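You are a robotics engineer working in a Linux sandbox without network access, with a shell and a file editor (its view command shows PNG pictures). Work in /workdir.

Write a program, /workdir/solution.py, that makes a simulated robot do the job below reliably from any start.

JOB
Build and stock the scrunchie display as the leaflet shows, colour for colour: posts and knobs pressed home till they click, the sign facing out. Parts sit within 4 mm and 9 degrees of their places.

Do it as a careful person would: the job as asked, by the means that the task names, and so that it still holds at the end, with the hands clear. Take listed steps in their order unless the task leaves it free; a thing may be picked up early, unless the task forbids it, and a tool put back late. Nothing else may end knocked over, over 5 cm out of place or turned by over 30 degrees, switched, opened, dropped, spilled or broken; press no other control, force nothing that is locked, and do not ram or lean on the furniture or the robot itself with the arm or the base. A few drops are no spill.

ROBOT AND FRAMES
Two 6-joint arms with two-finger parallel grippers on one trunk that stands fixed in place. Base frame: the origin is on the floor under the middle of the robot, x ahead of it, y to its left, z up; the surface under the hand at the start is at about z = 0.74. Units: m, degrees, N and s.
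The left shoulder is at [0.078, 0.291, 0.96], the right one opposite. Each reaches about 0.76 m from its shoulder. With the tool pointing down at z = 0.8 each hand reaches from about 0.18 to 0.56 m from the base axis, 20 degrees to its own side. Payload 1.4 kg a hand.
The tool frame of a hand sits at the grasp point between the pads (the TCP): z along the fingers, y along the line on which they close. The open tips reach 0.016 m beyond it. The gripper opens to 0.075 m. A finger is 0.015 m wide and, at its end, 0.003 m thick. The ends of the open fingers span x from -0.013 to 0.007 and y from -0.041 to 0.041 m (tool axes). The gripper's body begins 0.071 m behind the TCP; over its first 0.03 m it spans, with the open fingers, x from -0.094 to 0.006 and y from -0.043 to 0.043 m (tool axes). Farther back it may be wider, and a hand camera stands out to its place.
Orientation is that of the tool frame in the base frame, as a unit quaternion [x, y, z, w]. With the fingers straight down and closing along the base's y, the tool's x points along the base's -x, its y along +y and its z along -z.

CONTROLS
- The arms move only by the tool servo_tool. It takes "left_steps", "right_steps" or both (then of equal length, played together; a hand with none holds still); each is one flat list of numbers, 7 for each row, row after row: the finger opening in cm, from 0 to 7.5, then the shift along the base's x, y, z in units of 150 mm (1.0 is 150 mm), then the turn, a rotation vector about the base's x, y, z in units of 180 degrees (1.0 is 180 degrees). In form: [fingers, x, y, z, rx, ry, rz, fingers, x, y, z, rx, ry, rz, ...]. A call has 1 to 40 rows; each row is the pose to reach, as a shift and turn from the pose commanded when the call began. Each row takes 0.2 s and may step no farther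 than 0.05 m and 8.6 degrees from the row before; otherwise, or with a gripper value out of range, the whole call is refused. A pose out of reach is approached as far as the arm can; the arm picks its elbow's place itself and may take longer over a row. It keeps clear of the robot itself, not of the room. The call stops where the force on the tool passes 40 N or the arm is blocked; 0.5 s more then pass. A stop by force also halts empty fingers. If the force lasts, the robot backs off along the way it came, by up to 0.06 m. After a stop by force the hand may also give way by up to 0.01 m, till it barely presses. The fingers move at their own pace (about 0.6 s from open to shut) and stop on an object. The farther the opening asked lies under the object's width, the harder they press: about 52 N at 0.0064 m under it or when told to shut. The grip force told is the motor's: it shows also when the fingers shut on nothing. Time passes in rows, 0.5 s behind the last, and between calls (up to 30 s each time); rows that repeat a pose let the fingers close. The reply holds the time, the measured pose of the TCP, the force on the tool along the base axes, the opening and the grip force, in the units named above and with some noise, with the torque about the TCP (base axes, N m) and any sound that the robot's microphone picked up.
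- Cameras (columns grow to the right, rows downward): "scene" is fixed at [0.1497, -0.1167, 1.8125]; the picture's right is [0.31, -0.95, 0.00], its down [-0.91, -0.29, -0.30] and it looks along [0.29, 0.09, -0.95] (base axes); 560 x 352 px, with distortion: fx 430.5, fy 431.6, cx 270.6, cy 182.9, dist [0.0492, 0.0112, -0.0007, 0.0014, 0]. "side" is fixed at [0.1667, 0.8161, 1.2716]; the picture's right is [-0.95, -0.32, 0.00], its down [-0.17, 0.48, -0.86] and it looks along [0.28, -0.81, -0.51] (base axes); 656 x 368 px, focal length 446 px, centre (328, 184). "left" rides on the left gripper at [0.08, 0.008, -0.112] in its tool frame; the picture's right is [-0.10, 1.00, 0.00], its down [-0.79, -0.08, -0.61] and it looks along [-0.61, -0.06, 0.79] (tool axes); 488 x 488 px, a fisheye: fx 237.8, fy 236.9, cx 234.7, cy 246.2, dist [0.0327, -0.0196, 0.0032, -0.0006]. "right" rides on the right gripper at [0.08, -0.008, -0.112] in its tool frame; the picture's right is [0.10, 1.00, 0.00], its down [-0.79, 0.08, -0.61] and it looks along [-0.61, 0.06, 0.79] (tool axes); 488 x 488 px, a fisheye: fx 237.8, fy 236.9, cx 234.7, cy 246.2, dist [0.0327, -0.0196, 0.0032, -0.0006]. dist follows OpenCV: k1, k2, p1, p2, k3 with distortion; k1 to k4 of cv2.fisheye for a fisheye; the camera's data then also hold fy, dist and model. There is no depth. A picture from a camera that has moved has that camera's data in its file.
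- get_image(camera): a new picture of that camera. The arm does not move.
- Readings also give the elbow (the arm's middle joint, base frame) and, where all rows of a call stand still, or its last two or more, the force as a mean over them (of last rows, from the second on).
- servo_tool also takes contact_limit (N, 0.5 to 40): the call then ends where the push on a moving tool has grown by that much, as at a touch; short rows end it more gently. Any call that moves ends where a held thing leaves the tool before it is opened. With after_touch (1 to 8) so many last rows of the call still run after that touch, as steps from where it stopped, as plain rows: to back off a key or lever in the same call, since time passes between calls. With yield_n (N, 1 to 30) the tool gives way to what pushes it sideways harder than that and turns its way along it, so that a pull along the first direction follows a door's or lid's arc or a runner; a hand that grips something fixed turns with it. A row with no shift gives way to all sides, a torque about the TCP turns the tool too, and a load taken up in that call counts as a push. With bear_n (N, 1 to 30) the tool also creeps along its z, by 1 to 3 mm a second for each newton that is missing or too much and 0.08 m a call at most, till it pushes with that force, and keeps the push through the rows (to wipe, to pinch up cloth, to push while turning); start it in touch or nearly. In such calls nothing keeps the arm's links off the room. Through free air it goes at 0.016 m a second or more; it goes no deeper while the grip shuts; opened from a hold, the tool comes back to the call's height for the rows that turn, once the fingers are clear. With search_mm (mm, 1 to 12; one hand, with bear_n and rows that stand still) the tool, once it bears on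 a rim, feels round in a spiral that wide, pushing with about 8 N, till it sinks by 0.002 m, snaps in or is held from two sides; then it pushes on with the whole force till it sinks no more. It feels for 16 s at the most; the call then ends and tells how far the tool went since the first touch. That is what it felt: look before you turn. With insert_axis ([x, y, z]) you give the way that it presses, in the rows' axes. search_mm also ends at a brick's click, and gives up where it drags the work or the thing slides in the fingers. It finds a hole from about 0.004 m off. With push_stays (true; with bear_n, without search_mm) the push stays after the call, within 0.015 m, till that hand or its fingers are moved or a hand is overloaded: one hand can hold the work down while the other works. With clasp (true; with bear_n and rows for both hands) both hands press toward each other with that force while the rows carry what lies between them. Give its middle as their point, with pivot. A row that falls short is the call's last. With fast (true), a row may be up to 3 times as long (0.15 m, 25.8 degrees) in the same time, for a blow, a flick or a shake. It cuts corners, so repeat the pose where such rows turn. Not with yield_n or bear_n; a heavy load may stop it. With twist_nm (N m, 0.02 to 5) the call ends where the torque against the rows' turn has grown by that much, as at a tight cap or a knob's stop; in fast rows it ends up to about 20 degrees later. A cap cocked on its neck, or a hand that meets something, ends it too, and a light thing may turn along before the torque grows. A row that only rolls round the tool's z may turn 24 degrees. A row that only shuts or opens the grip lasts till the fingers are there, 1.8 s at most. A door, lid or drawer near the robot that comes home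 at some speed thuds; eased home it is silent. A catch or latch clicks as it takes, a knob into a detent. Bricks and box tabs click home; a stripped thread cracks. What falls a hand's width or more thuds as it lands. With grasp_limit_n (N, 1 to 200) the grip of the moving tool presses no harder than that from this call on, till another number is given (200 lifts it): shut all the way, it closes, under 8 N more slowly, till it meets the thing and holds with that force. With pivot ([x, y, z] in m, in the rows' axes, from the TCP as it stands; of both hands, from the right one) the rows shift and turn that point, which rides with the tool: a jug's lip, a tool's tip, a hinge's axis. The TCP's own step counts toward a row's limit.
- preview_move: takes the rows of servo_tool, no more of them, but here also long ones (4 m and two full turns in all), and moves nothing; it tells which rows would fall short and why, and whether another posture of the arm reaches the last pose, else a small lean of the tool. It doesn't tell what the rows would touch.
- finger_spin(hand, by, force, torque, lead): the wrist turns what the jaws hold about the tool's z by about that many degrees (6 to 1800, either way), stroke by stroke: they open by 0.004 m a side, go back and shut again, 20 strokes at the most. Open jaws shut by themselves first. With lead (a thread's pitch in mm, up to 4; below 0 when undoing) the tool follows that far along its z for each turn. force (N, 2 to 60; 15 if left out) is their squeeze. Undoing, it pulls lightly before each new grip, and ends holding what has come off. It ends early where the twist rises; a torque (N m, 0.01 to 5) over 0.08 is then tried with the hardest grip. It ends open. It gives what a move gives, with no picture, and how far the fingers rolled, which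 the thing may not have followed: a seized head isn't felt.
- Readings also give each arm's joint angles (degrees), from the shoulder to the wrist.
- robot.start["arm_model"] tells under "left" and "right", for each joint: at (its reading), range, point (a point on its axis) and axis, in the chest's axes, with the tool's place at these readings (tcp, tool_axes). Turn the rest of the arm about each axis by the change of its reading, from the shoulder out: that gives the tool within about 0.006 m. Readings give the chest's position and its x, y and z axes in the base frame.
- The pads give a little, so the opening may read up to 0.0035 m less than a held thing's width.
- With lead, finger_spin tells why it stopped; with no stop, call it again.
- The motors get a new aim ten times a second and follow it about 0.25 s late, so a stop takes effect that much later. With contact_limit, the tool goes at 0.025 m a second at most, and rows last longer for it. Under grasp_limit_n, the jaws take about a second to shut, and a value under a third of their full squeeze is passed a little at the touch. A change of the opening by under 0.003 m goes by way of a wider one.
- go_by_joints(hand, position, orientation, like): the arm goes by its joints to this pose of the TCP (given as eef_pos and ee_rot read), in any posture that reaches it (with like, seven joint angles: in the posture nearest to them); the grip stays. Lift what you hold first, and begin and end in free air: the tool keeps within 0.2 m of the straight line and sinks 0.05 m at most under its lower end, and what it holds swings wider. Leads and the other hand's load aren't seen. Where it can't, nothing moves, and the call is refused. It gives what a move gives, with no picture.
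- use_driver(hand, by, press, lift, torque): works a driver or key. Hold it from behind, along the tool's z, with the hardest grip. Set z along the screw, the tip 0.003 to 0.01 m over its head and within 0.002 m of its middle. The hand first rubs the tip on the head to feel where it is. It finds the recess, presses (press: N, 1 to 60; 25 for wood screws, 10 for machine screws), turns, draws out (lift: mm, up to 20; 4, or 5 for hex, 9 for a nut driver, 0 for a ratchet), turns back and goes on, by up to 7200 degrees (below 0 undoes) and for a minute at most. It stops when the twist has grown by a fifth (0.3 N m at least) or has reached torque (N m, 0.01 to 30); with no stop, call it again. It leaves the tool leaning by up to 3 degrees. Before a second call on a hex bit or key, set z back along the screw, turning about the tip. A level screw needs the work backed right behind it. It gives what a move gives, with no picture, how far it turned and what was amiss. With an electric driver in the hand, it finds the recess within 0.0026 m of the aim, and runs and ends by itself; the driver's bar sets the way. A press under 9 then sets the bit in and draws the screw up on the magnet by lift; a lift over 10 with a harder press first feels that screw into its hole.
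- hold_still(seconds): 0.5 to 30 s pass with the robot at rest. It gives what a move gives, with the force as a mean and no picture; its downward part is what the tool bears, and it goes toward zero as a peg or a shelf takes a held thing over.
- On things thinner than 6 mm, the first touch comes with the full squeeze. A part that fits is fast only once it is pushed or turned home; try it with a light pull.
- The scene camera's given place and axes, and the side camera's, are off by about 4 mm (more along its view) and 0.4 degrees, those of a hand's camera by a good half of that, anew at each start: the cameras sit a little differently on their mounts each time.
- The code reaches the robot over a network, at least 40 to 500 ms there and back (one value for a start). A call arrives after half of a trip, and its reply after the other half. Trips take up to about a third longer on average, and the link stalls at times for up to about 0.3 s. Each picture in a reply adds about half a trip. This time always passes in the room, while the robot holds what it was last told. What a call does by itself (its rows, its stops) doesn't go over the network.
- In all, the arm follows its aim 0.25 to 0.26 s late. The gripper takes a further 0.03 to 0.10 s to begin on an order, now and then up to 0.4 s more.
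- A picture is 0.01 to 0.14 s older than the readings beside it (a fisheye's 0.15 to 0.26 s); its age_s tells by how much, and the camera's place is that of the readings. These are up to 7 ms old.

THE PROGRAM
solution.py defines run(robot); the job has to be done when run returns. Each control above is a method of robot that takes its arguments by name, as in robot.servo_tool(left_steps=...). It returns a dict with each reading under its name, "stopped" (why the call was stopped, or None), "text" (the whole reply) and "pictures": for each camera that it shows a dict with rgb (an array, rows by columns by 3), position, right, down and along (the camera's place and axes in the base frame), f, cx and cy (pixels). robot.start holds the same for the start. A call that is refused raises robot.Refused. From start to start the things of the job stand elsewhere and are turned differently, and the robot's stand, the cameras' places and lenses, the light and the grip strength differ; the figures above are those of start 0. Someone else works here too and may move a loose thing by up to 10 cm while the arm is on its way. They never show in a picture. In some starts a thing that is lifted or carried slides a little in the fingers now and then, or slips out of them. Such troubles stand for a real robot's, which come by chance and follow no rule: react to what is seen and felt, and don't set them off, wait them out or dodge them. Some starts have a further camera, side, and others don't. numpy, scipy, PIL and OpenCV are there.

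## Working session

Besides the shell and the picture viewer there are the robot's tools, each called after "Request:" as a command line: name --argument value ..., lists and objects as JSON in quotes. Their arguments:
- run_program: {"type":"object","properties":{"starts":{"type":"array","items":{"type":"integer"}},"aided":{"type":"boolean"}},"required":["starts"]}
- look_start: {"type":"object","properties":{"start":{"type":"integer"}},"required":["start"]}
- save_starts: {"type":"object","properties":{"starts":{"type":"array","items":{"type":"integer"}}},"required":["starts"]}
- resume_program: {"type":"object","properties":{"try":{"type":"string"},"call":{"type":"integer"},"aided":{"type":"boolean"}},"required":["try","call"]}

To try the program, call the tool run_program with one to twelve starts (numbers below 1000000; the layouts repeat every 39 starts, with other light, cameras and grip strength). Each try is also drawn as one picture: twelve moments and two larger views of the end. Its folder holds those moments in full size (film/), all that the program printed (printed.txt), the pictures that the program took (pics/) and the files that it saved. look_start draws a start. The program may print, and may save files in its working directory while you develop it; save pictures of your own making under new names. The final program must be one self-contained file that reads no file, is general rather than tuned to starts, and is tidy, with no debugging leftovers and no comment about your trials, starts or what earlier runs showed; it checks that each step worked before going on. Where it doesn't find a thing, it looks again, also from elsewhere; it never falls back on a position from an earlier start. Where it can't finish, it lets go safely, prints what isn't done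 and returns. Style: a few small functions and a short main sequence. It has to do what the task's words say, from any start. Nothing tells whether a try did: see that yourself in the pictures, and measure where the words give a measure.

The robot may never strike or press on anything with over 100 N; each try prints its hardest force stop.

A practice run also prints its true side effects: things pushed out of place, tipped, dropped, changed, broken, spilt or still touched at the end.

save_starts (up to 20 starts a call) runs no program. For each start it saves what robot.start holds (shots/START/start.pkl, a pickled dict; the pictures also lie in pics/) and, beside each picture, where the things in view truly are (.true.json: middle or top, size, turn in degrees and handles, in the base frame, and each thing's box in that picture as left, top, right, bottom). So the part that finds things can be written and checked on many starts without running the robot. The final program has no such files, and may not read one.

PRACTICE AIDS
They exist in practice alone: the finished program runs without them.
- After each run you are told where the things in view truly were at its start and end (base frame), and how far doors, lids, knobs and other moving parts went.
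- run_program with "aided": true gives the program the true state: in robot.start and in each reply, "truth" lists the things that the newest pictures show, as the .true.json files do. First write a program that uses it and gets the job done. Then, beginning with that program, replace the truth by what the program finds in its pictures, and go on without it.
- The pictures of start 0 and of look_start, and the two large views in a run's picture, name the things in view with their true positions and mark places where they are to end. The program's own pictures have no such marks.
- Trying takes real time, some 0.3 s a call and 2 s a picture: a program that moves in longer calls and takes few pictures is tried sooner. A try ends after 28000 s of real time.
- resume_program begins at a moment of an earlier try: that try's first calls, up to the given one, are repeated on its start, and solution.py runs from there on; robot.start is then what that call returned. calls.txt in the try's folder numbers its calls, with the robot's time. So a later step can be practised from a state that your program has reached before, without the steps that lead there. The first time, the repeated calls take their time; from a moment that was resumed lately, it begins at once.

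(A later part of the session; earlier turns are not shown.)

```bash
cd /workdir; cat src/f_job.py
```

```text
# ---------------------------------------------------------------- the job

STACKS = {"short": ("pink", "green"), "tall": ("green", "cream", "pink", "gold"), "medium": ("gold", "green", "cream")}


def steps():
    """The leaflet's steps in order: the kind of part, its label, the post it belongs to and its seat on the plinth."""
    def on(post, height):
        return pose([HOLE_X[post], HOLE_Y, PLINTH_HALF[2] + height])

    yield from (("post", post, post, on(post, 0)) for post in STACKS)
    yield from (("ring", stack[layer], post, on(post, (2 * layer + 1) * RING_HALF))
                for layer in range(4) for post, stack in STACKS.items() if layer < len(stack))
    yield from (("knob", None, post, on(post, POST_LENGTH[post] - TENON - PEG + KNOB_HALF)) for post in STACKS)
    yield "sign", None, None, pose([0, SLOT_Y, PLINTH_HALF[2] + SIGN_HALF[2] - SIGN_SUNK])


GRIPPED = np.r_[0.0008, 0.0006, 0.0008, np.radians([0.7, 0.7, 0.7])]
STANDING = np.r_[0.004, 0.001, 0.005, np.radians([1, 4, 0.5])]
SEEN = 0.55
# Where the passes of a nose that feels for its place begin: how far short of it, seen from the camera, and how far aside.
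PASSES = np.array([(3, 0), (3, 1.3), (3, -1.3), (6, 0), (0, 0), (4, 2.5), (4, -2.5), (2, 0), (5, 0)]) / 1000


def entry(kind, post, seat):
    """How far above its seat a part is just clear of what it goes into or over."""
    if kind == "ring":
        return PLINTH_HALF[2] + POST_LENGTH[post] - TENON + RING_HALF - seat[2, 3]
    return {"post": TENON, "knob": PEG, "sign": SIGN_SUNK}[kind]


def grips(arm, part):
    """Whether the fingers are as far apart as the part is wide."""
    return abs(arm.opening - WIDTH[part.kind]) < 0.003 + 0.07 * WIDTH[part.kind]


def still_held(world, arm):
    """A part that is gone from the fingers has to be found anew."""
    if world.load(arm) and not grips(arm, world.load(arm)):
        world.remove(world.load(arm))
    return world.load(arm) is not None


def look_at_load(world, arm):
    """Makes sure that the part is still held, and sees how it lies in the fingers. That it has slid down in them,
    or a ring has swung, is believed where this explains the picture clearly better."""
    if not still_held(world, arm):
        raise Setback("the part has slipped out of the fingers")
    picture, part, belief, fits = look(world, arm), world.load(arm), world.belief, []
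    slid = np.vstack([np.diag(GRIPPED), np.r_[0.005 * arm.tool()[2, :3], 0, 0, 0], np.r_[0, 0, 0, 0.09 * Y * (part.kind == "ring")]])
    before = belief.mean, belief.covariance
    for sd, doubt in ((GRIPPED / 2, 0), (slid, 0.06)):
        belief.mean, belief.covariance = (array.copy() for array in before)
        belief.loosen(part, sd)
        world.match(arm.name, picture, [part])
        fits.append((part.support - doubt, belief.mean, belief.covariance))
    part.support, belief.mean, belief.covariance = max(fits, key=lambda fit: fit[0])


def look_at_sign(world, arm, sd):
    """Looks at the face of the standing sign, which may be off by sd in its own axes."""
    sign = world.one("sign")
    world.belief.loosen(sign, np.diag(sd) @ np.kron(np.eye(2), world.own_pose(sign)[:3, :3].T))
    look_from(world, arm, face_view(world, arm, sign), sign)


def take(world, move):
    """Looks closely at a part, grips it and lifts it."""
    part, arm = move.thing, move.arm

    def aim(height):
        return shifted(world.where(part) @ move.turn @ move.hold, height * Z)

    make_room(world, arm)
    if part.kind == "sign":
        look_at_sign(world, arm, np.r_[0.008, np.zeros(5)])
    planned, arm.grip = world.where(part), OPENING[part.kind]
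    world.grasps_tried.append(aim(0))
    blind = behind_stand(part.corners(planned), aim(0.022) @ arm.mount).mean() > 0.4
    travel(world, arm, vantage(world, arm, planned[:3, 3], 0.85) if blind else aim(HOVER))
    world.belief.loosen(part, spread(0.001 if part.parent else 0.003))
    picture = look(world, arm, part)
    notice(world, arm.name, picture, part if part.support > SEEN else None, centre=planned[:2, 3], half=(0.14, 0.14))
    if part not in world.things or apart(world.where(part), planned) > 0.015 or \
            gaps(world, arm, arm.joints_for(aim(0)[None])[0], OPENING[part.kind]).min() < -0.004:
        raise Setback(f"things have moved about the {part.kind}")
    if blind:
        travel(world, arm, aim(HOVER))
    glide(world, arm, aim(0.022))
    look(world, arm, *[part] * (not blind))
    if part.support < SEEN - 0.1:
        if part in loose_parts(world):
            world.remove(part)
        raise Setback(f"the {part.kind} is not where it was")
    glide(world, arm, aim(0.018), aim(0), step=0.008)
    arrive(world, arm, aim(0))
    set_grip(world, arm, 0, grasp_limit_n=SQUEEZE[part.kind])
    if not grips(arm, part):
        raise Setback(f"the fingers have missed the {part.kind}")
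    frame = inverse(arm.tool()) @ world.where(part) @ move.turn
    frame[1, 3] = 0
    world.put(part, frame, GRIPPED, arm)
    glide(world, arm, shifted(arm.tool(), 0.035 * Z), step=0.007)
    if part.kind == "sign":
        set_grip(world, arm, 0, grasp_limit_n=45)
    look_at_load(world, arm)


def bring(world, arm, goal, rise):
    """Carries the held part to just over rise above its goal (a function).
    Returns a function that gives the tool's pose for each height of the part, and the height at which to let go."""
    part = world.load(arm)
    tools, costs = put_options(world, arm, part, goal(), rise + 0.02, inverse(world.own_pose(part))[None])
    if not np.isfinite(costs.min()):
        raise Setback(f"the hand cannot get the {part.kind} to its place")
    spin = inverse(goal()) @ tools[costs.argmin(), 0] @ world.own_pose(part)

    def aim(height):
        return shifted(goal() @ pose(rotation=spin[:3, :3]) @ inverse(world.own_pose(part)), height * Z)

    travel(world, arm, aim(rise + 0.022))
    look_at_load(world, arm)
    return aim, spin[2, 3]


def thread(world, arm, aim, rise, release):
    """Lowers a ring over its post. One that has missed the post is pushed out of its pose in the fingers."""
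    glide(world, arm, aim(rise + 0.006), step=0.008)
    look_at_load(world, arm)
    arrive(world, arm, aim(rise + 0.004), 0.002)
    glide(world, arm, aim(release + 0.002), step=0.006)
    arrive(world, arm, aim(release + 0.001))
    look_at_load(world, arm)
    if world.load(arm).support < 0.45:
        raise Setback("the ring has missed its post")


def push_in(world, arm, aim, rise):
    """Sets the nose of a post or knob down just short of its place, feels forward till it sinks in and presses it till
    it clicks. Pressing on the rim would turn a knob in the fingers, so that is left to the last tries."""
    part, ready, rim, misses, world.clicked = world.load(arm), rise + 0.005, rise, 0, False
    target = forward(arm.side, arm.joints_for(aim(ready))[0])[0]

    def nose(tool):
        return tool @ world.own_pose(part) @ pose(-NOSE[part.kind] * Z)

    def height():
        return (nose(arm.tool()) - nose(aim(0)))[2, 3]

    for passes_left in range(len(PASSES), 0, -1):
        short, aside = PASSES[misses]
        for tries in range(3):
            come_down(world, arm, target, 0.01)
            if tries == 0:
                look_at_load(world, arm)
            away = unit((nose(arm.tool()) - arm.camera())[:3, 3] * [1, 1, 0])
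            miss = twist_between(shifted(nose(aim(ready)), aside * np.cross(Z, away) - short * away), nose(arm.tool()))
            if np.linalg.norm(miss * [1, 1, 0.2, 0.02, 0.02, 0]) < 0.0008:
                break
            target = nudged(nose(target), -0.7 * miss) @ inverse(nose(pose()))
        feel_forward(world, arm, target, away)
        rim = max(rim, height())
        for force in (17, 28):
            if height() < rim - 0.0013 or passes_left <= 2 and force == 17:
                bear_down(world, arm, height(), force)
            if world.clicked:
                return
        misses += int(height() > rim - 0.004)
    raise Setback(f"the {part.kind} does not go in")


def touch_down(world, arm, tool):
    """Stands the held part on the surface that it should meet at this tool pose, and so learns how far it sticks out."""
    part = world.load(arm)
    glide(world, arm, shifted(tool, 0.006 * Z), shifted(tool, -(0.011 if part.kind == "sign" else 0.002) * Z), step=0.004)
    play(world, arm, [arm.joints])
    if part.kind == "sign":
        part.frame = shifted(part.frame, ((tool - arm.tool())[2, 3] - 0.001) * tool[2, :3])


def slot_in(world, arm, aim, rise):
    """Feels for the slot with a corner of the tipped sign, draws that corner to the slot's end and lowers the rest.
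    Where the slot is not found, the sign is stood in front of it, to be gripped anew."""
    sign = world.load(arm)
    corner = low_corner(inverse(world.own_pose(sign))[None])[0]

    def tool(along, across, height, tip):
        own = world.own_pose(sign) @ corner
        return aim(0) @ own @ pose([along, across, height], turn(Y, tip)) @ inverse(own)

    def corner_place():
        return (inverse(aim(0) @ world.own_pose(sign) @ corner) @ world.where(sign) @ corner)[:3, 3]

    front = -0.01 * corner[1, 1]
    touch_down(world, arm, tool(0, front, rise, 0))
    glide(world, arm, tool(0, front, rise + 0.008, 0), tool(-0.007, 0, rise + 0.006, SIGN_TIP), step=0.008)
    look_at_load(world, arm)
    target = forward(arm.side, arm.joints_for(tool(-0.007, 0, rise - 0.006, SIGN_TIP))[0])[0]
    for next_across in np.array([0, 0, 1, -1, 0, 1, -1, 2, -2, 2, -2, 3, -3, 3, -3, 4, -4, 5, -5, 0]) * 0.0005:
        come_down(world, arm, target, 0.015)
        _, across, height = corner_place()
        if height < rise - 0.0042:
            return glide(world, arm, tool(-0.006, across, 0.003, SIGN_TIP), tool(0.006, across, 0.003, SIGN_TIP),
                         tool(0.005, across, 0, 0), tool(0.002, across, -0.004, 0), step=0.002)
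        target = shifted(target, 0.8 * (next_across - across) * (world.where(sign) @ corner)[:3, 1] * [1, 1, 0])
    glide(world, arm, tool(0, 0, rise + 0.008, SIGN_TIP))
    touch_down(world, arm, tool(0, front, rise, 0))


def let_go(world, arm, frame, parent, rise):
    """Opens the fingers, draws the hand back and sees that the part has stayed in its place."""
    part, own, leeway = world.load(arm), inverse(world.where(parent)) @ frame, 0.005 if parent else 0.01
    world.put(part, inverse(world.where(parent)) @ world.where(part), spread(0), parent)
    set_grip(world, arm, min(WIDEST, arm.opening + 0.012))
    if parent and part.kind in ("post", "knob"):
        arm.command = arm.read_tool  # the push ended by a stop, and only the freed hand shows where that left it
    glide(world, arm, shifted(arm.tool(), rise * Z))
    if part.kind == "sign":
        look_at_sign(world, arm, STANDING)
        raised = np.max((part.corners(world.own_pose(part)) - part.corners(own))[:, 2])
        stuck = parent is not None and raised > 0.003
        world.put(part, shifted(world.own_pose(part), (stuck * SIGN_SUNK - raised) * Z), spread(0.001, 0, 0.5), parent)
        if stuck or part.support < 0.4:
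            world.put(part, world.where(part), spread(0.001, 0, 0.5))
            raise Setback("the sign is not down in its place")
        return
    for swing in (None, 30, -30):
        if swing:
            travel(world, arm, vantage(world, arm, frame[:3, 3], 0.91, swing))
        world.put(part, own, spread(leeway / 4, 0.0008, 1, 1), parent)
        look(world, arm, part)
        if part.support > SEEN and apart(world.own_pose(part), own) < leeway:
            return
    world.remove(part)
    raise Setback(f"the {part.kind} has not stayed in its place")


def set_down(world, arm, spot):
    aim, _ = bring(world, arm, lambda: spot, 0.005)
    touch_down(world, arm, aim(0))
    let_go(world, arm, spot, None, 0.04)


def put_aside(world, arm):
    """Sets the held part down on the mat, wherever that is easiest."""
    part = world.load(arm)
    spots = [pose(spot, rotation) for spot in free_spots(world, part, np.array([0.38, 0.15 * arm.side, MAT_Z]))
             for rotation in ways_to_rest(part, pose())]
    hold = inverse(world.own_pose(part))[None]
    part.maybe_lying = part.kind == "knob"
    set_down(world, arm, min(spots, key=lambda spot: put_options(world, arm, part, spot, 0.025, hold)[1].min()))


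def search(world, kind, label):
    """The parts of this sort that are still to be fitted; where none is known, the cameras look for one."""
    pictures = views(world)
    while not (parts := [part for part in world.all(kind, label) if not part.fitted]):
        view = next(pictures, None)
        if not view:
            raise Setback(f"no such {kind} is to be seen")
        notice(world, *view)
    return sorted(parts, key=lambda part: -part.sure)[:still_needed(world, kind, label)]


def fetch(world, kind, label, goal, rise):
    """Gets a part into a hand that can bring it to its goal, by way of stops on the mat where these are needed."""
    for _ in range(8):
        parts = search(world, kind, label)
        for knob in [part for part in parts if part.maybe_lying]:
            look_round(world, knob)
        fallen = [part for part in parts if tip_of(part, world.where(part))]
        if fallen:
            spot = free_spots(world, fallen[0], world.where(fallen[0])[:3, 3] * [0, 0.5, 1] + 0.38 * X)[0]
            move = plan_move(world, fallen[:1], pose(spot), 0.025)
        else:
            move = plan_move(world, parts, goal, rise + 0.02)
        if not np.isfinite(move.cost):
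            break
        take(world, move)
        if move.goal is goal:
            return move.arm
        set_down(world, move.arm, move.goal)
        move.thing.maybe_lying = bool(fallen)
    raise Setback(f"the {kind} is out of reach")


def fit(world, kind, label, post, seat):
    """One step of the leaflet."""
    plinth, rise = world.one("plinth"), entry(kind, post, seat)

    def goal():
        return world.where(plinth) @ seat

    arm = next((arm for arm in world.arms.values() if world.load(arm)), None) or fetch(world, kind, label, goal(), rise)
    aim, release = bring(world, arm, goal, rise)
    if plinth.support < 0.3:
        raise Setback("the plinth is not where it was")
    if kind == "ring":
        thread(world, arm, aim, rise, release)
    else:
        (slot_in if kind == "sign" else push_in)(world, arm, aim, rise)
        world.belief.loosen(plinth, spread(0.0003, 0, 0.1))
    let_go(world, arm, goal(), plinth, max(rise + 0.012 - release, 0.04))


def lift_hands(world):
    for arm in world.arms.values():
        if not parked(arm):
            stay(world, arm, 3)
            if not still_held(world, arm):
                set_grip(world, arm, min(WIDEST, arm.opening + 0.012))
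            lift_clear(world, arm)


def recover(world):
    """Lifts the hands clear, looks over the table again and frees the hands of what they can pick up again."""
    lift_hands(world)
    if world.all("rack"):
        survey(world)
    for arm in world.arms.values():
        if world.load(arm) and world.load(arm).kind != "post":
            put_aside(world, arm)


def attempt(world, action, *arguments):
    """Whether the action worked, at once or after a few setbacks."""
    world.grasps_tried.clear()
    for failures in range(6):
        try:
            if failures:
                recover(world)
            action(world, *arguments)
            return True
        except (Setback, world.robot.Refused) as reason:
            print("Setback:", reason)
    return False


def prepare(world):
    find_fixtures(world)
    get_bearings(world)


def withdraw(world):
    """Leaves on the mat what is still held, and takes both hands out of the way."""
    for arm in world.arms.values():
        if world.load(arm):
            put_aside(world, arm)
        park(world, arm)


def run(robot):
    world, undone = World(robot), list(steps())
    if attempt(world, prepare):
        while undone and attempt(world, fit, *undone[0]):
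            undone.pop(0)
    attempt(world, withdraw)
    for kind, label, post, _ in undone:
        print("Not done:", *filter(None, (label, kind)), *(["for the", post, "post"] if kind in ("ring", "knob") else []))
```

```bash
cd /workdir; cat src/a_geom.py src/c_world.py
```

```text
import re
from collections import namedtuple
from itertools import permutations, product

import cv2
import numpy as np
from scipy.ndimage import gaussian_filter1d
from scipy.spatial.transform import Rotation

HANDS, WIDEST = {"left": 1, "right": -1}, 0.075
X, Y, Z = np.eye(3)

# Measures of the parts (m). Every thing has its own frame, with z up when it stands as it should.
TABLE_Z, MAT_Z, PLINTH_Z = 0.740, 0.752, 0.780
MAT_HALF = np.array([0.29, 0.361, 0.006])
PLINTH_HALF = np.array([0.125, 0.055, 0.014])
HOLE_X = {"short": -0.08, "tall": 0.0, "medium": 0.08}
HOLE_Y, HOLE_R = 0.016, 0.006
SLOT_Y, SLOT_HALF = -0.0373, np.array([0.046, 0.003, 0.0])
RACK_HALF = np.array([0.085, 0.018, 0.01])
SIGN_HALF = np.array([0.045, 0.0025, 0.0225])
HOLDER_HALF, SIGN_SUNK = np.array([0.027, 0.012, 0.008]), 0.0105
POST_LENGTH = {"short": 0.072, "medium": 0.0915, "tall": 0.111}
POST_R, TENON_R, TENON, PEG_R, PEG = 0.008, 0.0057, 0.018, 0.004, 0.009
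RING_R, RING_TUBE, RING_HALF = 0.0262, 0.009, 0.0097
KNOB_R, KNOB_HALF = 0.0135, 0.012
HALF_SIZES = {"mat": MAT_HALF, "plinth": PLINTH_HALF, "rack": RACK_HALF, "sign": SIGN_HALF, "holder": HOLDER_HALF,
              "ring": np.array([RING_R, RING_R, RING_HALF]), "knob": np.array([KNOB_R, KNOB_R, KNOB_HALF])}
PARTS = ("post", "ring", "knob", "sign")


# ---------------------------------------------------------------- poses and cameras

def unit(v):
    return v / (np.linalg.norm(v, axis=-1, keepdims=True) + 1e-12)


def turn(axis, degrees):
    """Rotation matrices; axis and angle may be stacks."""
    angle = np.radians(np.asarray(degrees, float))[..., None, None]
    k = np.cross(np.eye(3), axis[..., None, :])
    return np.eye(3) + np.sin(angle) * k + (1 - np.cos(angle)) * (k @ k)


def pose(position=(0, 0, 0), rotation=np.eye(3)):
    """4 x 4 poses; position and rotation may be stacks."""
    position = np.asarray(position, float)
    out = np.zeros(np.broadcast_shapes(position.shape[:-1], rotation.shape[:-2]) + (4, 4))
    out[..., :3, :3], out[..., :3, 3], out[..., 3, 3] = rotation, position, 1
    return out


def place(frame, points):
    return np.asarray(points, float) @ np.swapaxes(frame[..., :3, :3], -1, -2) + (
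        frame[..., None, :3, 3] if frame.ndim > 2 else frame[:3, 3])


def inverse(frame):
    return np.linalg.inv(frame)


def nudged(frame, twist):
    """The pose shifted by twist[:3] and turned about its own origin by twist[3:], in the outer axes."""
    spin = turn(unit(twist[..., 3:]), np.degrees(np.linalg.norm(twist[..., 3:], axis=-1)))
    return pose(frame[..., :3, 3] + twist[..., :3], spin @ frame[..., :3, :3])


def twist_between(a, b):
    return np.r_[b[:3, 3] - a[:3, 3], Rotation.from_matrix(b[:3, :3] @ a[:3, :3].T).as_rotvec()]


def shifted(frame, shift):
    return pose(shift) @ frame


def apart(a, b):
    return np.linalg.norm(a[:3, 3] - b[:3, 3])


def camera_pose(picture):
    axes = np.array([picture["right"], picture["down"], picture["along"]], float).T
    return pose(picture["position"], Rotation.from_matrix(axes).as_matrix())


def project(picture, camera, points):
    """Pixels of points, for a picture taken from the pose camera."""
    x, y, z = np.moveaxis((points - camera[:3, 3]) @ camera[:3, :3], -1, 0)
    k = picture.get("dist", np.zeros(5))
    if picture.get("model") == "fisheye":
        r = np.hypot(x, y) + 1e-12
        angle = np.minimum(np.arctan2(r, z), 1.7)
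        scale = angle * np.polyval([k[3], k[2], k[1], k[0], 1], angle ** 2) / r
        u, v = x * scale, y * scale
    else:
        x, y = x / np.maximum(z, 1e-3), y / np.maximum(z, 1e-3)
        r2 = np.minimum(x * x + y * y, 1.5)
        scale = np.polyval([k[4], k[1], k[0], 1], r2)
        u = x * scale + 2 * k[2] * x * y + k[3] * (r2 + 2 * x * x)
        v = y * scale + 2 * k[3] * x * y + k[2] * (r2 + 2 * y * y)
    return np.stack([picture["f"] * u + picture["cx"], picture.get("fy", picture["f"]) * v + picture["cy"]], -1)


def sample(image, pixels, outside=0):
    pixels = np.clip(pixels, -9, 9999).astype(np.float32)
    return cv2.remap(image, pixels[..., 0], pixels[..., 1], cv2.INTER_LINEAR, borderValue=outside)


def cover(mask, pixels):
    cv2.fillConvexPoly(mask, cv2.convexHull(pixels.round().astype(np.int32)), 1)


# ---------------------------------------------------------------- the arms' kinematics

UPPER_ARM, FOREARM, ELBOW_BEND = 0.264, 0.2523, 13.76
WRIST_LINK, TCP_FROM_WRIST = 0.074, np.array([0.044, 0.0, 0.1663])
HAND_CENTRE = np.array([-0.035, 0.0, -0.1])
JOINT_LOW = np.array([-148, -88, ELBOW_BEND, -88, 2, -118])
JOINT_HIGH = np.array([173, 118, 175, 88, 178, 118])
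FRICTION = np.array([0.13, 0.42, 0.38, 0.38, 0.24, 0.22])
STAND_CENTRE, STAND_HALF = np.array([0.044, 0, 0.827]), np.array([0.12, 0.435, 0.03])
STAND = pose(STAND_CENTRE), STAND_HALF, False


def behind_stand(points, camera):
    """Whether the robot's stand, which overhangs the table, hides these points."""
    (front, _, top), (x, _, z) = STAND_CENTRE + STAND_HALF, np.moveaxis(points, -1, 0)
    return x + np.clip((top - z) / (camera[..., 2, 3] - z), 0, 1) * (camera[..., 0, 3] - x) < front


def arm_base(side):
    return np.array([0.06, 0.3 * side, 0.96])


def forward(side, joints):
    """Tool poses for joint angles (degrees), with a point on each joint's axis and that axis."""
    chain = [(0 * X, -side * Z, 0), (0.02 * X, Y, 0), (UPPER_ARM * Z, Y, ELBOW_BEND), (FOREARM * Z, Y, -ELBOW_BEND),
             (WRIST_LINK * Z, -side * X, 90), (0 * X, -side * Z, 0)]
    frame, points, axes = pose(arm_base(side)), [], []
    for k, (link, axis, zero) in enumerate(chain):
        frame = frame @ pose(link, turn(axis, joints[..., k] - zero))
        points.append(frame[..., :3, 3])
        axes.append(frame[..., :3, :3] @ axis)
    return frame @ pose(TCP_FROM_WRIST), np.stack(points, -2), np.stack(axes, -2)


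def joints_for(side, tool):
    """Joint angles for tool poses, and the degrees to spare at the tightest joint (negative: out of reach)."""
    rotation = tool[..., :3, :3]
    wrist = tool[..., :3, 3] - rotation @ TCP_FROM_WRIST - arm_base(side)
    heading = np.degrees(np.arctan2(wrist[..., 1], wrist[..., 0]))
    local = turn(Z, -heading) @ rotation
    pitch = np.arctan2(local[..., 0, 2], local[..., 2, 2]) % (2 * np.pi)
    lean = np.degrees(np.arcsin(np.clip(-local[..., 1, 2], -1, 1)))
    roll = np.degrees(np.arctan2(local[..., 1, 0], local[..., 1, 1]))
    out = np.hypot(wrist[..., 0], wrist[..., 1]) - 0.02 - WRIST_LINK * np.sin(pitch)
    up = wrist[..., 2] - WRIST_LINK * np.cos(pitch)
    cosine = (out ** 2 + up ** 2 - UPPER_ARM ** 2 - FOREARM ** 2) / (2 * UPPER_ARM * FOREARM)
    bend = np.arccos(np.clip(cosine, -1, 1))
    shoulder = np.degrees(np.arctan2(out, up) - np.arctan2(FOREARM * np.sin(bend), UPPER_ARM + FOREARM * np.cos(bend)))
    elbow = np.degrees(bend) + ELBOW_BEND
    joints = np.stack([-side * heading, shoulder, elbow, np.degrees(pitch) - shoulder - elbow,
                       90 - side * lean, -side * roll], -1)
    return joints, spare_of(joints) - 50 * np.maximum(cosine - 1, 0)


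def spare_of(joints):
    """Degrees left to the nearest limit; a nearly straight elbow counts as one."""
    spare = np.minimum(joints - JOINT_LOW, JOINT_HIGH - joints)
    return np.minimum(spare.min(-1), (joints[..., 2] - ELBOW_BEND) / 2 - 5)


def tool_rotation(yaw, tilt):
    """Fingers down, leaning forward by tilt, with the camera behind them when looking along yaw."""
    return turn(Z, yaw) @ turn(Y, 180 - np.asarray(tilt, float))


# ---------------------------------------------------------------- what the robot knows

class Thing:
    """A part or fixture. Its pose is counted from its parent: the arm or the thing that holds it, else the base."""

    def __init__(self, kind, label, half):
        self.kind, self.label, self.half = kind, label, half
        self.frame, self.parent = None, None
        self.sure = self.support = self.in_view = 0.0
        self.maybe_lying = kind == "knob"

    @property
    def held(self):
        return isinstance(self.parent, Arm)

    @property
    def fitted(self):
        return isinstance(self.parent, Thing) and self.parent.kind == "plinth"

    def solid(self, frame):
        """The thing as a box or a cylinder: its pose, half sizes and whether it is round."""
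        if self.kind == "post":
            half = POST_LENGTH[self.label] / 2
            return frame @ pose((half - TENON) * Z), np.array([POST_R, POST_R, half]), True
        return frame, self.half, self.kind in ("ring", "knob")

    def corners(self, frame):
        frame, half, is_round = self.solid(frame)
        level = spokes(12) if is_round else np.array([X + Y, X - Y, Y - X, -X - Y])
        return place(frame, np.vstack([level + Z, level - Z]) * half)


class Arm:
    """An arm's readings, and where its tool and camera truly are, by the errors estimated so far."""

    def __init__(self, name, belief, start):
        self.name, self.side, self.belief = name, HANDS[name], belief
        self.joints, self.play, self.grip = None, np.zeros(6), WIDEST
        self.read(start)
        self.command, self.mount = self.read_tool, inverse(self.read_tool) @ camera_pose(start["pictures"][name])
        errors = {"zero": np.radians([1.2, 1.2, 1.5, 3, 2.5, 3]), "sag": np.radians([0, 1.5, 1.5, 4, 4, 4]),
                  "backlash": np.radians([0.15] * 6), "base": spread(0.012, 0.008, 0, 0.9), "wobble": np.zeros(6),
                  "tool": spread(0.0015, 0.002, 0.3, 0.3), "mount": spread(0.003, 0.003, 0.25, 0.25)}
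        for key, sd in errors.items():
            belief.restart((name, key), sd)

    def read(self, reply):
        self.opening = reply[self.name + "_width"]
        self.read_tool = pose(reply[self.name + "_eef_pos"], Rotation.from_quat(reply[self.name + "_ee_rot"]).as_matrix())
        joints = joints_for(self.side, self.read_tool)[0]
        self.play, self.joints = self.play if self.joints is None else self.play_at(joints), joints

    def play_at(self, joints):
        """On which side of its backlash each joint will rest (-1 to 1) at these readings."""
        change = joints - self.joints
        return np.clip(self.play + np.sign(change) * np.maximum(abs(change) - 0.1, 0) / 0.2, -1, 1)

    def error(self, key):
        return self.belief[self.name, key]

    def joint_terms(self, joints):
        """The factors by which each kind of error turns the joints away from their readings."""
        tool, points, axes = forward(self.side, joints)
        weight = -np.cross(axes, place(tool, [HAND_CENTRE]) - points)[..., 2]
        return {"zero": 1, "sag": weight, "backlash": self.play_at(joints)}

    def offsets(self, joints):
        return np.degrees(sum(self.error(key) * factor for key, factor in self.joint_terms(joints).items()))

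    def frames(self):
        """What stands before and after the ideal arm: its displaced mounting, and its displaced fingers."""
        base = pose(arm_base(self.side))
        return nudged(base, self.error("base")) @ inverse(base), nudged(pose(), self.error("tool"))

    def tools_at(self, joints):
        before, after = self.frames()
        return nudged(before @ forward(self.side, joints + self.offsets(joints))[0] @ after, self.error("wobble"))

    def joints_for(self, tools):
        """The readings at which the tool truly has these poses, and the degrees that the joints have to spare."""
        before, after = self.frames()
        true, spare = joints_for(self.side, inverse(before) @ nudged(tools, -self.error("wobble")) @ inverse(after))
        joints = true - self.offsets(true - self.offsets(true))
        return joints, np.minimum(spare + 1, spare_of(joints))

    def tool(self):
        return self.tools_at(self.joints)

    def camera(self):
        return self.tool() @ nudged(self.mount, self.error("mount"))

    def tool_terms(self):
        """How each block of unknowns shifts and turns the tool."""
        tool, points, axes = forward(self.side, self.joints + self.offsets(self.joints))
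        jacobian = np.hstack([np.cross(axes, tool[:3, 3] - points), axes]).T
        terms = {key: jacobian * factor for key, factor in self.joint_terms(self.joints).items()}
        terms.update(base=np.eye(6), tool=np.kron(np.eye(2), tool[:3, :3]), wobble=np.eye(6))
        terms["base"][:3, 3:] = np.cross(np.eye(3), tool[:3, 3] - arm_base(self.side)).T
        return {(self.name, key): block for key, block in terms.items()}


class World:
    """The poses of the things and the errors of the arms and cameras, estimated together from the pictures."""

    def __init__(self, robot):
        self.robot, self.things, self.belief = robot, [], Belief()
        self.clicked, self.grasps_tried = False, []
        self.arms = {name: Arm(name, self.belief, robot.start) for name in HANDS}
        self.belief.restart("scene", spread(0.005, 0.007, 0.5, 0.5))

    def call(self, control, **arguments):
        reply = getattr(self.robot, control)(**arguments)
        for sound in re.findall("snap|pop", str(reply.get("heard"))):
            self.clicked = sound == "snap"
        if "left_eef_pos" in reply:
            for arm in self.arms.values():
                arm.read(reply)
        return reply

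    def add(self, kind, frame, sd, label=None, parent=None, half=None):
        thing = Thing(kind, label, HALF_SIZES.get(kind, half))
        self.things.append(thing)
        self.belief.restart((thing, "swell"), [1.0])
        self.put(thing, frame, sd, parent)
        return thing

    def put(self, thing, frame, sd, parent=None):
        thing.frame, thing.parent = frame, parent
        self.belief.restart(thing, np.zeros(6))
        self.belief.loosen(thing, sd)

    def remove(self, thing):
        self.things.remove(thing)
        self.belief.forget(thing)
        self.belief.forget((thing, "swell"))

    def own_pose(self, thing):
        return nudged(thing.frame, self.belief[thing])

    def where(self, thing):
        """The pose in the base frame of a thing, or of an arm's tool."""
        if isinstance(thing, Thing):
            return self.where(thing.parent) @ self.own_pose(thing)
        return thing.tool() if thing else pose()

    def load(self, arm):
        return next((thing for thing in self.things if thing.parent is arm), None)

    def all(self, kind, label=None):
        return [thing for thing in self.things if thing.kind == kind and label in (None, thing.label)]

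    def one(self, kind, label=None):
        return self.all(kind, label)[0]

    def outline(self, thing, eye):
        if thing.kind == "plinth":
            filled = [post.label for post in self.all("post") if post.fitted]
            return plinth_outline(eye, [name for name in HOLE_X if name not in filled],
                                  not any(sign.fitted for sign in self.all("sign")))
        if thing.kind == "post":
            return post_outline(POST_LENGTH[thing.label], eye, thing.held)
        if thing.kind == "sign":
            return sign_outline(eye, 0 if thing.held else 0.012)
        if thing.kind == "rack":
            return block_outline(RACK_HALF, eye)
        return {"mat": mat_outline, "ring": ring_outline, "knob": knob_outline}[thing.kind](eye)

    def camera(self, name, picture):
        """Where the camera truly stood for this picture, which must be from the present moment."""
        return self.arms[name].camera() if name in HANDS else nudged(camera_pose(picture), self.belief[name])

    def hidden(self, name, picture, with_fingers=True):
        """The pixels outside the lens's circle or behind the robot."""
        mask = np.zeros(picture["rgb"].shape[:2], np.float32)
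        if name in HANDS:
            rows, columns = np.indices(mask.shape)
            mask[np.hypot(columns - picture["cx"], rows - picture["cy"]) > 1.09 * picture["f"]] = 1
            arm = self.arms[name]
            camera, half = inverse(arm.tool()) @ arm.camera(), arm.opening / 2
            finger = np.vstack([FINGER_FRONT, FINGER_BACK, FINGER_ROOT]) + half * Y
            shapes = [np.array([[x, y, z] for x, z in ((0.007, -0.062), (-0.01, -0.16), (-0.05, -0.07))
                                for y in (-half - 0.025, half + 0.025)])]
            for shape in shapes + [finger, finger * [1, -1, 1]] * with_fingers:
                cover(mask, project(picture, camera, shape))
        else:
            ball = 0.06 * np.vstack([spokes(8), Z, -Z])
            for arm in self.arms.values():
                links = np.vstack([forward(arm.side, arm.joints)[1][:5], place(arm.tool(), [-0.1 * Z - 0.03 * X, -0.03 * Z]),
                                   arm.camera()[:3, 3]])
                for link in zip(links, links[1:]):
                    cover(mask, project(picture, camera_pose(picture), np.vstack([end + ball for end in link])))
        return cv2.dilate(mask, np.ones((3, 3)))

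    def masks(self, name, picture, things):
        """For each of these things, the pixels in which the robot or another thing may stand before it."""
        camera, robot = self.camera(name, picture), self.hidden(name, picture)
        corners = {thing: thing.corners(self.where(thing)) for thing in self.things}
        depths = {thing: np.linalg.norm(points - camera[:3, 3], axis=1) for thing, points in corners.items()}
        shapes = {thing: project(picture, camera, points) for thing, points in corners.items()
                  if thing.kind in PARTS and np.min((points - camera[:3, 3]) @ camera[:3, 2]) > 0}
        masks = [robot.copy() if thing else self.hidden(name, picture, False) for thing in things]
        for thing, mask in zip(things, masks):
            for other, shape in shapes.items():
                if other is not thing and (depths[other].mean() < depths[thing].max() if thing else other.held):
                    cover(mask, shape)
        return masks

    def edge_terms(self, name, picture, thing):
        """For a thing's edge points (thing None: the fingers): pixels, normals, colour cues, looseness and,
        for each block of unknowns, how it moves the points along their normals."""
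        camera, arm = self.camera(name, picture), self.arms.get(name)
        frame = self.where(thing or arm)
        rows = np.vstack(self.outline(thing, place(inverse(frame), camera[:3, 3])) if thing
                         else finger_outline(arm.opening))
        points = place(frame, rows[:, :3])
        pixels = project(picture, camera, points)
        slopes = np.stack([project(picture, camera, points + 1e-5 * axis) - pixels for axis in (X, Y, Z)], 1) / 1e-5
        along, outward = (np.einsum("ni,nij->nj", rows[:, k:k + 3] @ frame[:3, :3].T, slopes) for k in (3, 6))
        normals = unit(along[:, ::-1] * [1, -1])
        normals *= np.sign(np.sum(normals * outward, 1))[:, None]
        pull = np.einsum("nij,nj->ni", slopes, normals)
        pixels[behind_stand(points, camera)] = -99

        def about(origin, axes=pose()):
            return np.hstack([pull, np.cross(points - origin[:3, 3], pull)]) @ np.kron(np.eye(2), axes[:3, :3])

        terms = {(name, "mount"): -about(camera, arm.tool())} if arm else {name: -about(camera)}
        if thing:
            terms[thing, "swell"] = np.hypot(0.3, 0.0002 * np.linalg.norm(pull, axis=1))[:, None]
            terms[thing] = about(frame, self.where(thing.parent))
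            if isinstance(thing.parent, Thing):
                terms[thing.parent] = about(self.where(thing.parent))
            if arm and not thing.held:
                terms.update({key: -about(arm.tool()) @ block for key, block in arm.tool_terms().items()})
        return pixels, normals, rows[:, 9:12], np.hypot(0.7, rows[:, 12] * np.linalg.norm(pull, axis=1)), terms

    def match(self, name, picture, things):
        """Updates all the estimates from one picture of these things (None among them: the fingers)."""
        for thing in filter(None, things):
            self.belief.restart((thing, "swell"), [1.0])
        belief, start = self.belief, self.belief.mean.copy()
        for narrowing in (1.0, 0.06):
            found = []
            for thing, mask in zip(things, self.masks(name, picture, things)):
                pixels, normals, cues, floor, terms = self.edge_terms(name, picture, thing)
                jacobian = np.zeros((len(pixels), len(belief.mean)))
                for key, block in terms.items():
                    jacobian[:, belief.index[key]] = block
                distance, strength, clear = find_edges(picture, mask, pixels, normals, cues, 30)
                done = jacobian @ (belief.mean - start) - (terms[thing, "swell"] @ belief[thing, "swell"] if thing else 0)
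                found.append((jacobian, distance + done[:, None], strength, floor, clear))
            jacobian, distance, strength, floor, clear = map(np.concatenate, zip(*found))
            columns = np.flatnonzero(jacobian.any(0))
            evidence, information, support = settle(jacobian[:, columns], belief.covariance[np.ix_(columns, columns)],
                                                    distance, strength, floor, (belief.mean - start)[columns], narrowing)
            gain = belief.gain(columns, information)
            belief.mean = start + gain @ evidence
        belief.covariance = belief.covariance - gain @ information @ belief.covariance[columns]
        belief.covariance = (belief.covariance + belief.covariance.T) / 2
        cuts = np.cumsum([len(part[0]) for part in found])[:-1]
        for thing, share, shows in zip(things, np.split(support, cuts), np.split(clear, cuts)):
            if thing:
                thing.support, thing.in_view = share[shows].sum() / max(shows.sum(), 1), shows.mean()
```

```bash
cd /workdir; cat dev/harness.py dev/full.py; ls runs | tail -5; ls runs/039_start119; sed -n 465,490p runs/039_start119/calls.txt | cut -c1-200
```

```text
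"""dev wrappers: log calls, snapshots and overlays"""
import re, pickle, time, os, sys, cv2, traceback, functools, numpy as np
import lib, dbg
from lib import *
np.set_printoptions(precision=4,suppress=True,linewidth=200)
S={'n':0,'truth':None,'t0':time.time(),'w':None}
def log(*a):
    with open('trace.txt','a') as f: print(f"{S['n']:3d}",*a,file=f)
class Spy:
    def __init__(s,robot): s.r=robot; s.start=robot.start; s.Refused=robot.Refused; S['truth']=robot.start.get('truth')
    def __getattr__(s,n):
        def f(**k):
            o=getattr(s.r,n)(**k); S['n']+=1
            if o.get('truth'): S['truth']=o['truth']
            if n=='servo_tool':
                h='left' if 'left_steps' in k else 'right'; opt={a:b for a,b in k.items() if 'steps' not in a and a!='insert_axis'}
                if o.get('stopped') or 'heard' in o or opt: log('  servo',h,opt,'stopped',str(o.get('stopped'))[-75:-40],'heard',o.get('heard'),'w',o[h+'_width'],'F',o[h+'_ft_force'],[v for a,v in o.items() if 'went' in a])
                extra=[l for l in o['text'].split('\n') if not re.match(r'(time|left_|right_|chest|truth|heard|left joints|right joints)',l)]
                if extra and len(extra[0])>3 and not o.get('stopped'): log('   text',str(extra)[:300])
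            return o
        return f
def near(w,t):
    T=S['truth']
    if not T or t.kind not in PARTS+('plinth',): return ''
    f=t.solid(w.where(t))[0]; key={'ring':'scrunchie','post':str(t.label)+' post','knob':'knob','sign':'sign','plinth':'plinth'}[t.kind]
    c=[x for x in T if key in x['name']]
    if not c: return ''
    x=min(c,key=lambda x:np.linalg.norm(x['centre']-f[:3,3]))
    d=f[:3,3]-x['centre']
    if np.linalg.norm(d)>0.05: return ''
    return f"err {np.round(d*1000,1)} tilt {x['tilt']:.0f}/{np.degrees(np.arccos(min(1,f[2,2]))):.0f}"
_match=World.match
def match(w,name,pic,things):
    S['w']=w; probe=sys._getframe(1).f_code.co_name.startswith(('tell_','votes_'))
    if not probe:
        r,w.robot=w.robot,None; os.makedirs('snap',exist_ok=True); k=S['k']=S.get('k',0)+1
        if S.get('snapn')!=S['n']: S['snapn']=S['n']; pickle.dump((w,name,pic,S['truth']),open(f'snap/{S["n"]:03d}_{name}.pkl','wb'))
        w.robot=r; before={t:w.where(t) for t in things if t}; tool=w.arms[name].tool() if name in HANDS else None
    _match(w,name,pic,things)
    if probe: return
    if S.get('ovn')!=S['n']: S['ovn']=S['n']; S['ov']=[]
    S['ov']+=[t for t in things if t not in S['ov']]; os.makedirs('ov',exist_ok=True)
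    cv2.imwrite(f'ov/{S["n"]:03d}_{name}.jpg',dbg.overlay(w,name,pic,[t for t in S['ov'] if t is None or t in w.things])[:,:,::-1])
    log('   ',name,dbg.fmt(twist_between(tool,w.arms[name].tool())) if tool is not None and None in things else '',*[f"{t.kind[:3]} {t.support:.2f}/{t.in_view:.1f} "+(dbg.fmt(twist_between(before[t],w.where(t)))+' '+near(w,t) if t.kind in PARTS else '') for t in things if t])
def traced(name,show):
    f=getattr(lib,name)
    @functools.wraps(f)
    def g(*a,**k):
        o=f(*a,**k); log(name,show(o,*a,**k)); return o
    setattr(lib,name,g)
class Stop(BaseException): pass
def go(robot,main=None,limit=2):
    World.match=match
    traced('plan_move',lambda m,w,parts,goal,rise:f"{m.thing.kind} {m.thing.label} at {w.where(m.thing)[:3,3].round(3)} cost {m.cost:.1f} {m.arm.name} tilt {np.degrees(np.arctan2(-m.hold[2,0],-m.hold[2,2])):.0f} {'direct' if m.goal is goal else 'relay'}")
    traced('sightings',lambda o,*a:[f"{l or k} {s:.2f} {p[0]:.3f},{p[1]:.3f}" for s,p,k,l in o])
    def nose_log(o,w,arm,*a):
        L=sys._getframe(2).f_locals
        if 'corner_place' in L: return f"{1000*L['corner_place']().round(4)}"
        if 'nose' not in L or 'misses' not in L: return ''
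        return f"{1000*(L['nose'](arm.tool())-L['nose'](L['aim'](L['rise'])))[:3,3].round(4)} rot {np.degrees(twist_between(L['aim'](0),arm.tool())[3:]).round(1)} pass {L.get('misses')}"
    traced('come_down',nose_log); traced('bear_down',nose_log); traced('feel_forward',nose_log)
    _glide=lib.glide
    def glide(w,arm,*a,**k):
        o=_glide(w,arm,*a,**k); L=sys._getframe(1).f_locals
        if sys._getframe(1).f_code.co_name=='slot_in': log('  slot',dbg.fmt(twist_between(pose(),inverse(L['aim'](0)@w.own_pose(L['sign']))@w.where(L['sign']))),'F',o[arm.name+'_ft_force'],'lag',(1000*(arm.command-arm.read_tool)[:3,3]).round(1))
        return o
    lib.glide=glide
    _play=lib.play
    def play(w,arm,path,**k):
        o=_play(w,arm,path,**k); F=sys._getframe(1); who=F.f_code.co_name
        if who=='glide': who=sys._getframe(3).f_code.co_name
        m=(arm.read_tool-forward(arm.side,np.array(path[-1]))[0])[:3,3]*1000
        if S.get('all') or np.linalg.norm(m)>6 and who in ('travel','take','arrive'): log('  MISS',who,m.round(),'j',arm.joints.round(),'dj',(arm.joints-path[-1]).round(1),'F',o[arm.name+'_ft_force'])
        return o
    lib.play=play
    traced('tell_posts',lambda o,*a:o.round(0).tolist())
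    def pr(*a):
        log('PRINT',*a); print(S['n'],*a); S['bad']=S.get('bad',0)+('Setback' in a[0])
        if S['bad']>=limit: raise Stop()
    lib.print=pr
    try: (main or lib.run)(Spy(robot))
    except Stop: pass
    except Exception: traceback.print_exc(file=sys.stdout)
    print('calls',S['n'],'real',round(time.time()-S['t0']))
def restore(robot,run,call):
    import glob
    w,name,pic,S['truth']=pickle.load(open(glob.glob(f'/workdir/runs/{run}/snap/{call:03d}_*.pkl')[0],'rb')); w.robot=robot; w.clicked=False; S['n']=call
    if name in HANDS: w.match(name,pic,[None,w.one('mat'),w.one('plinth'),w.one('rack')])
    return w,name,pic

def resume(robot,run,call,first,last=99,limit=2):
    """go on with the job from step number first"""
    def main(r):
        w,name,pic=restore(r,run,call)
        for step in list(lib.steps())[first:last]: lib.attempt(w,lib.fit,*step)
        lib.overview(w)
    go(robot,main,limit)
import sys; sys.path.insert(0,'/workdir/dev')
import harness
def run(robot): harness.go(robot,None,5)
037_start5
038_start107
038_start5
039_start119
039_start153
calls.txt
film
film.png
ov
pics
printed.txt
snap
solution.py
trace.txt
465 894.6 s servo_tool
466 895.8 s hold_still
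467 896.0 s get_image
468 899.4 s servo_tool
469 903.8 s servo_tool
470 907.3 s servo_tool
471 909.1 s servo_tool
472 910.9 s servo_tool
473 912.1 s hold_still
474 912.3 s get_image
475 916.5 s servo_tool
476 917.7 s hold_still
477 917.9 s get_image
478 920.1 s servo_tool
479 921.3 s hold_still
480 921.5 s get_image
481 924.2 s servo_tool
482 925.5 s servo_tool
483 926.8 s servo_tool
484 929.2 s servo_tool
485 930.4 s hold_still
486 930.6 s get_image
487 935.3 s servo_tool
488 936.5 s hold_still
489 936.7 s get_image
490 940.1 s servo_tool
```

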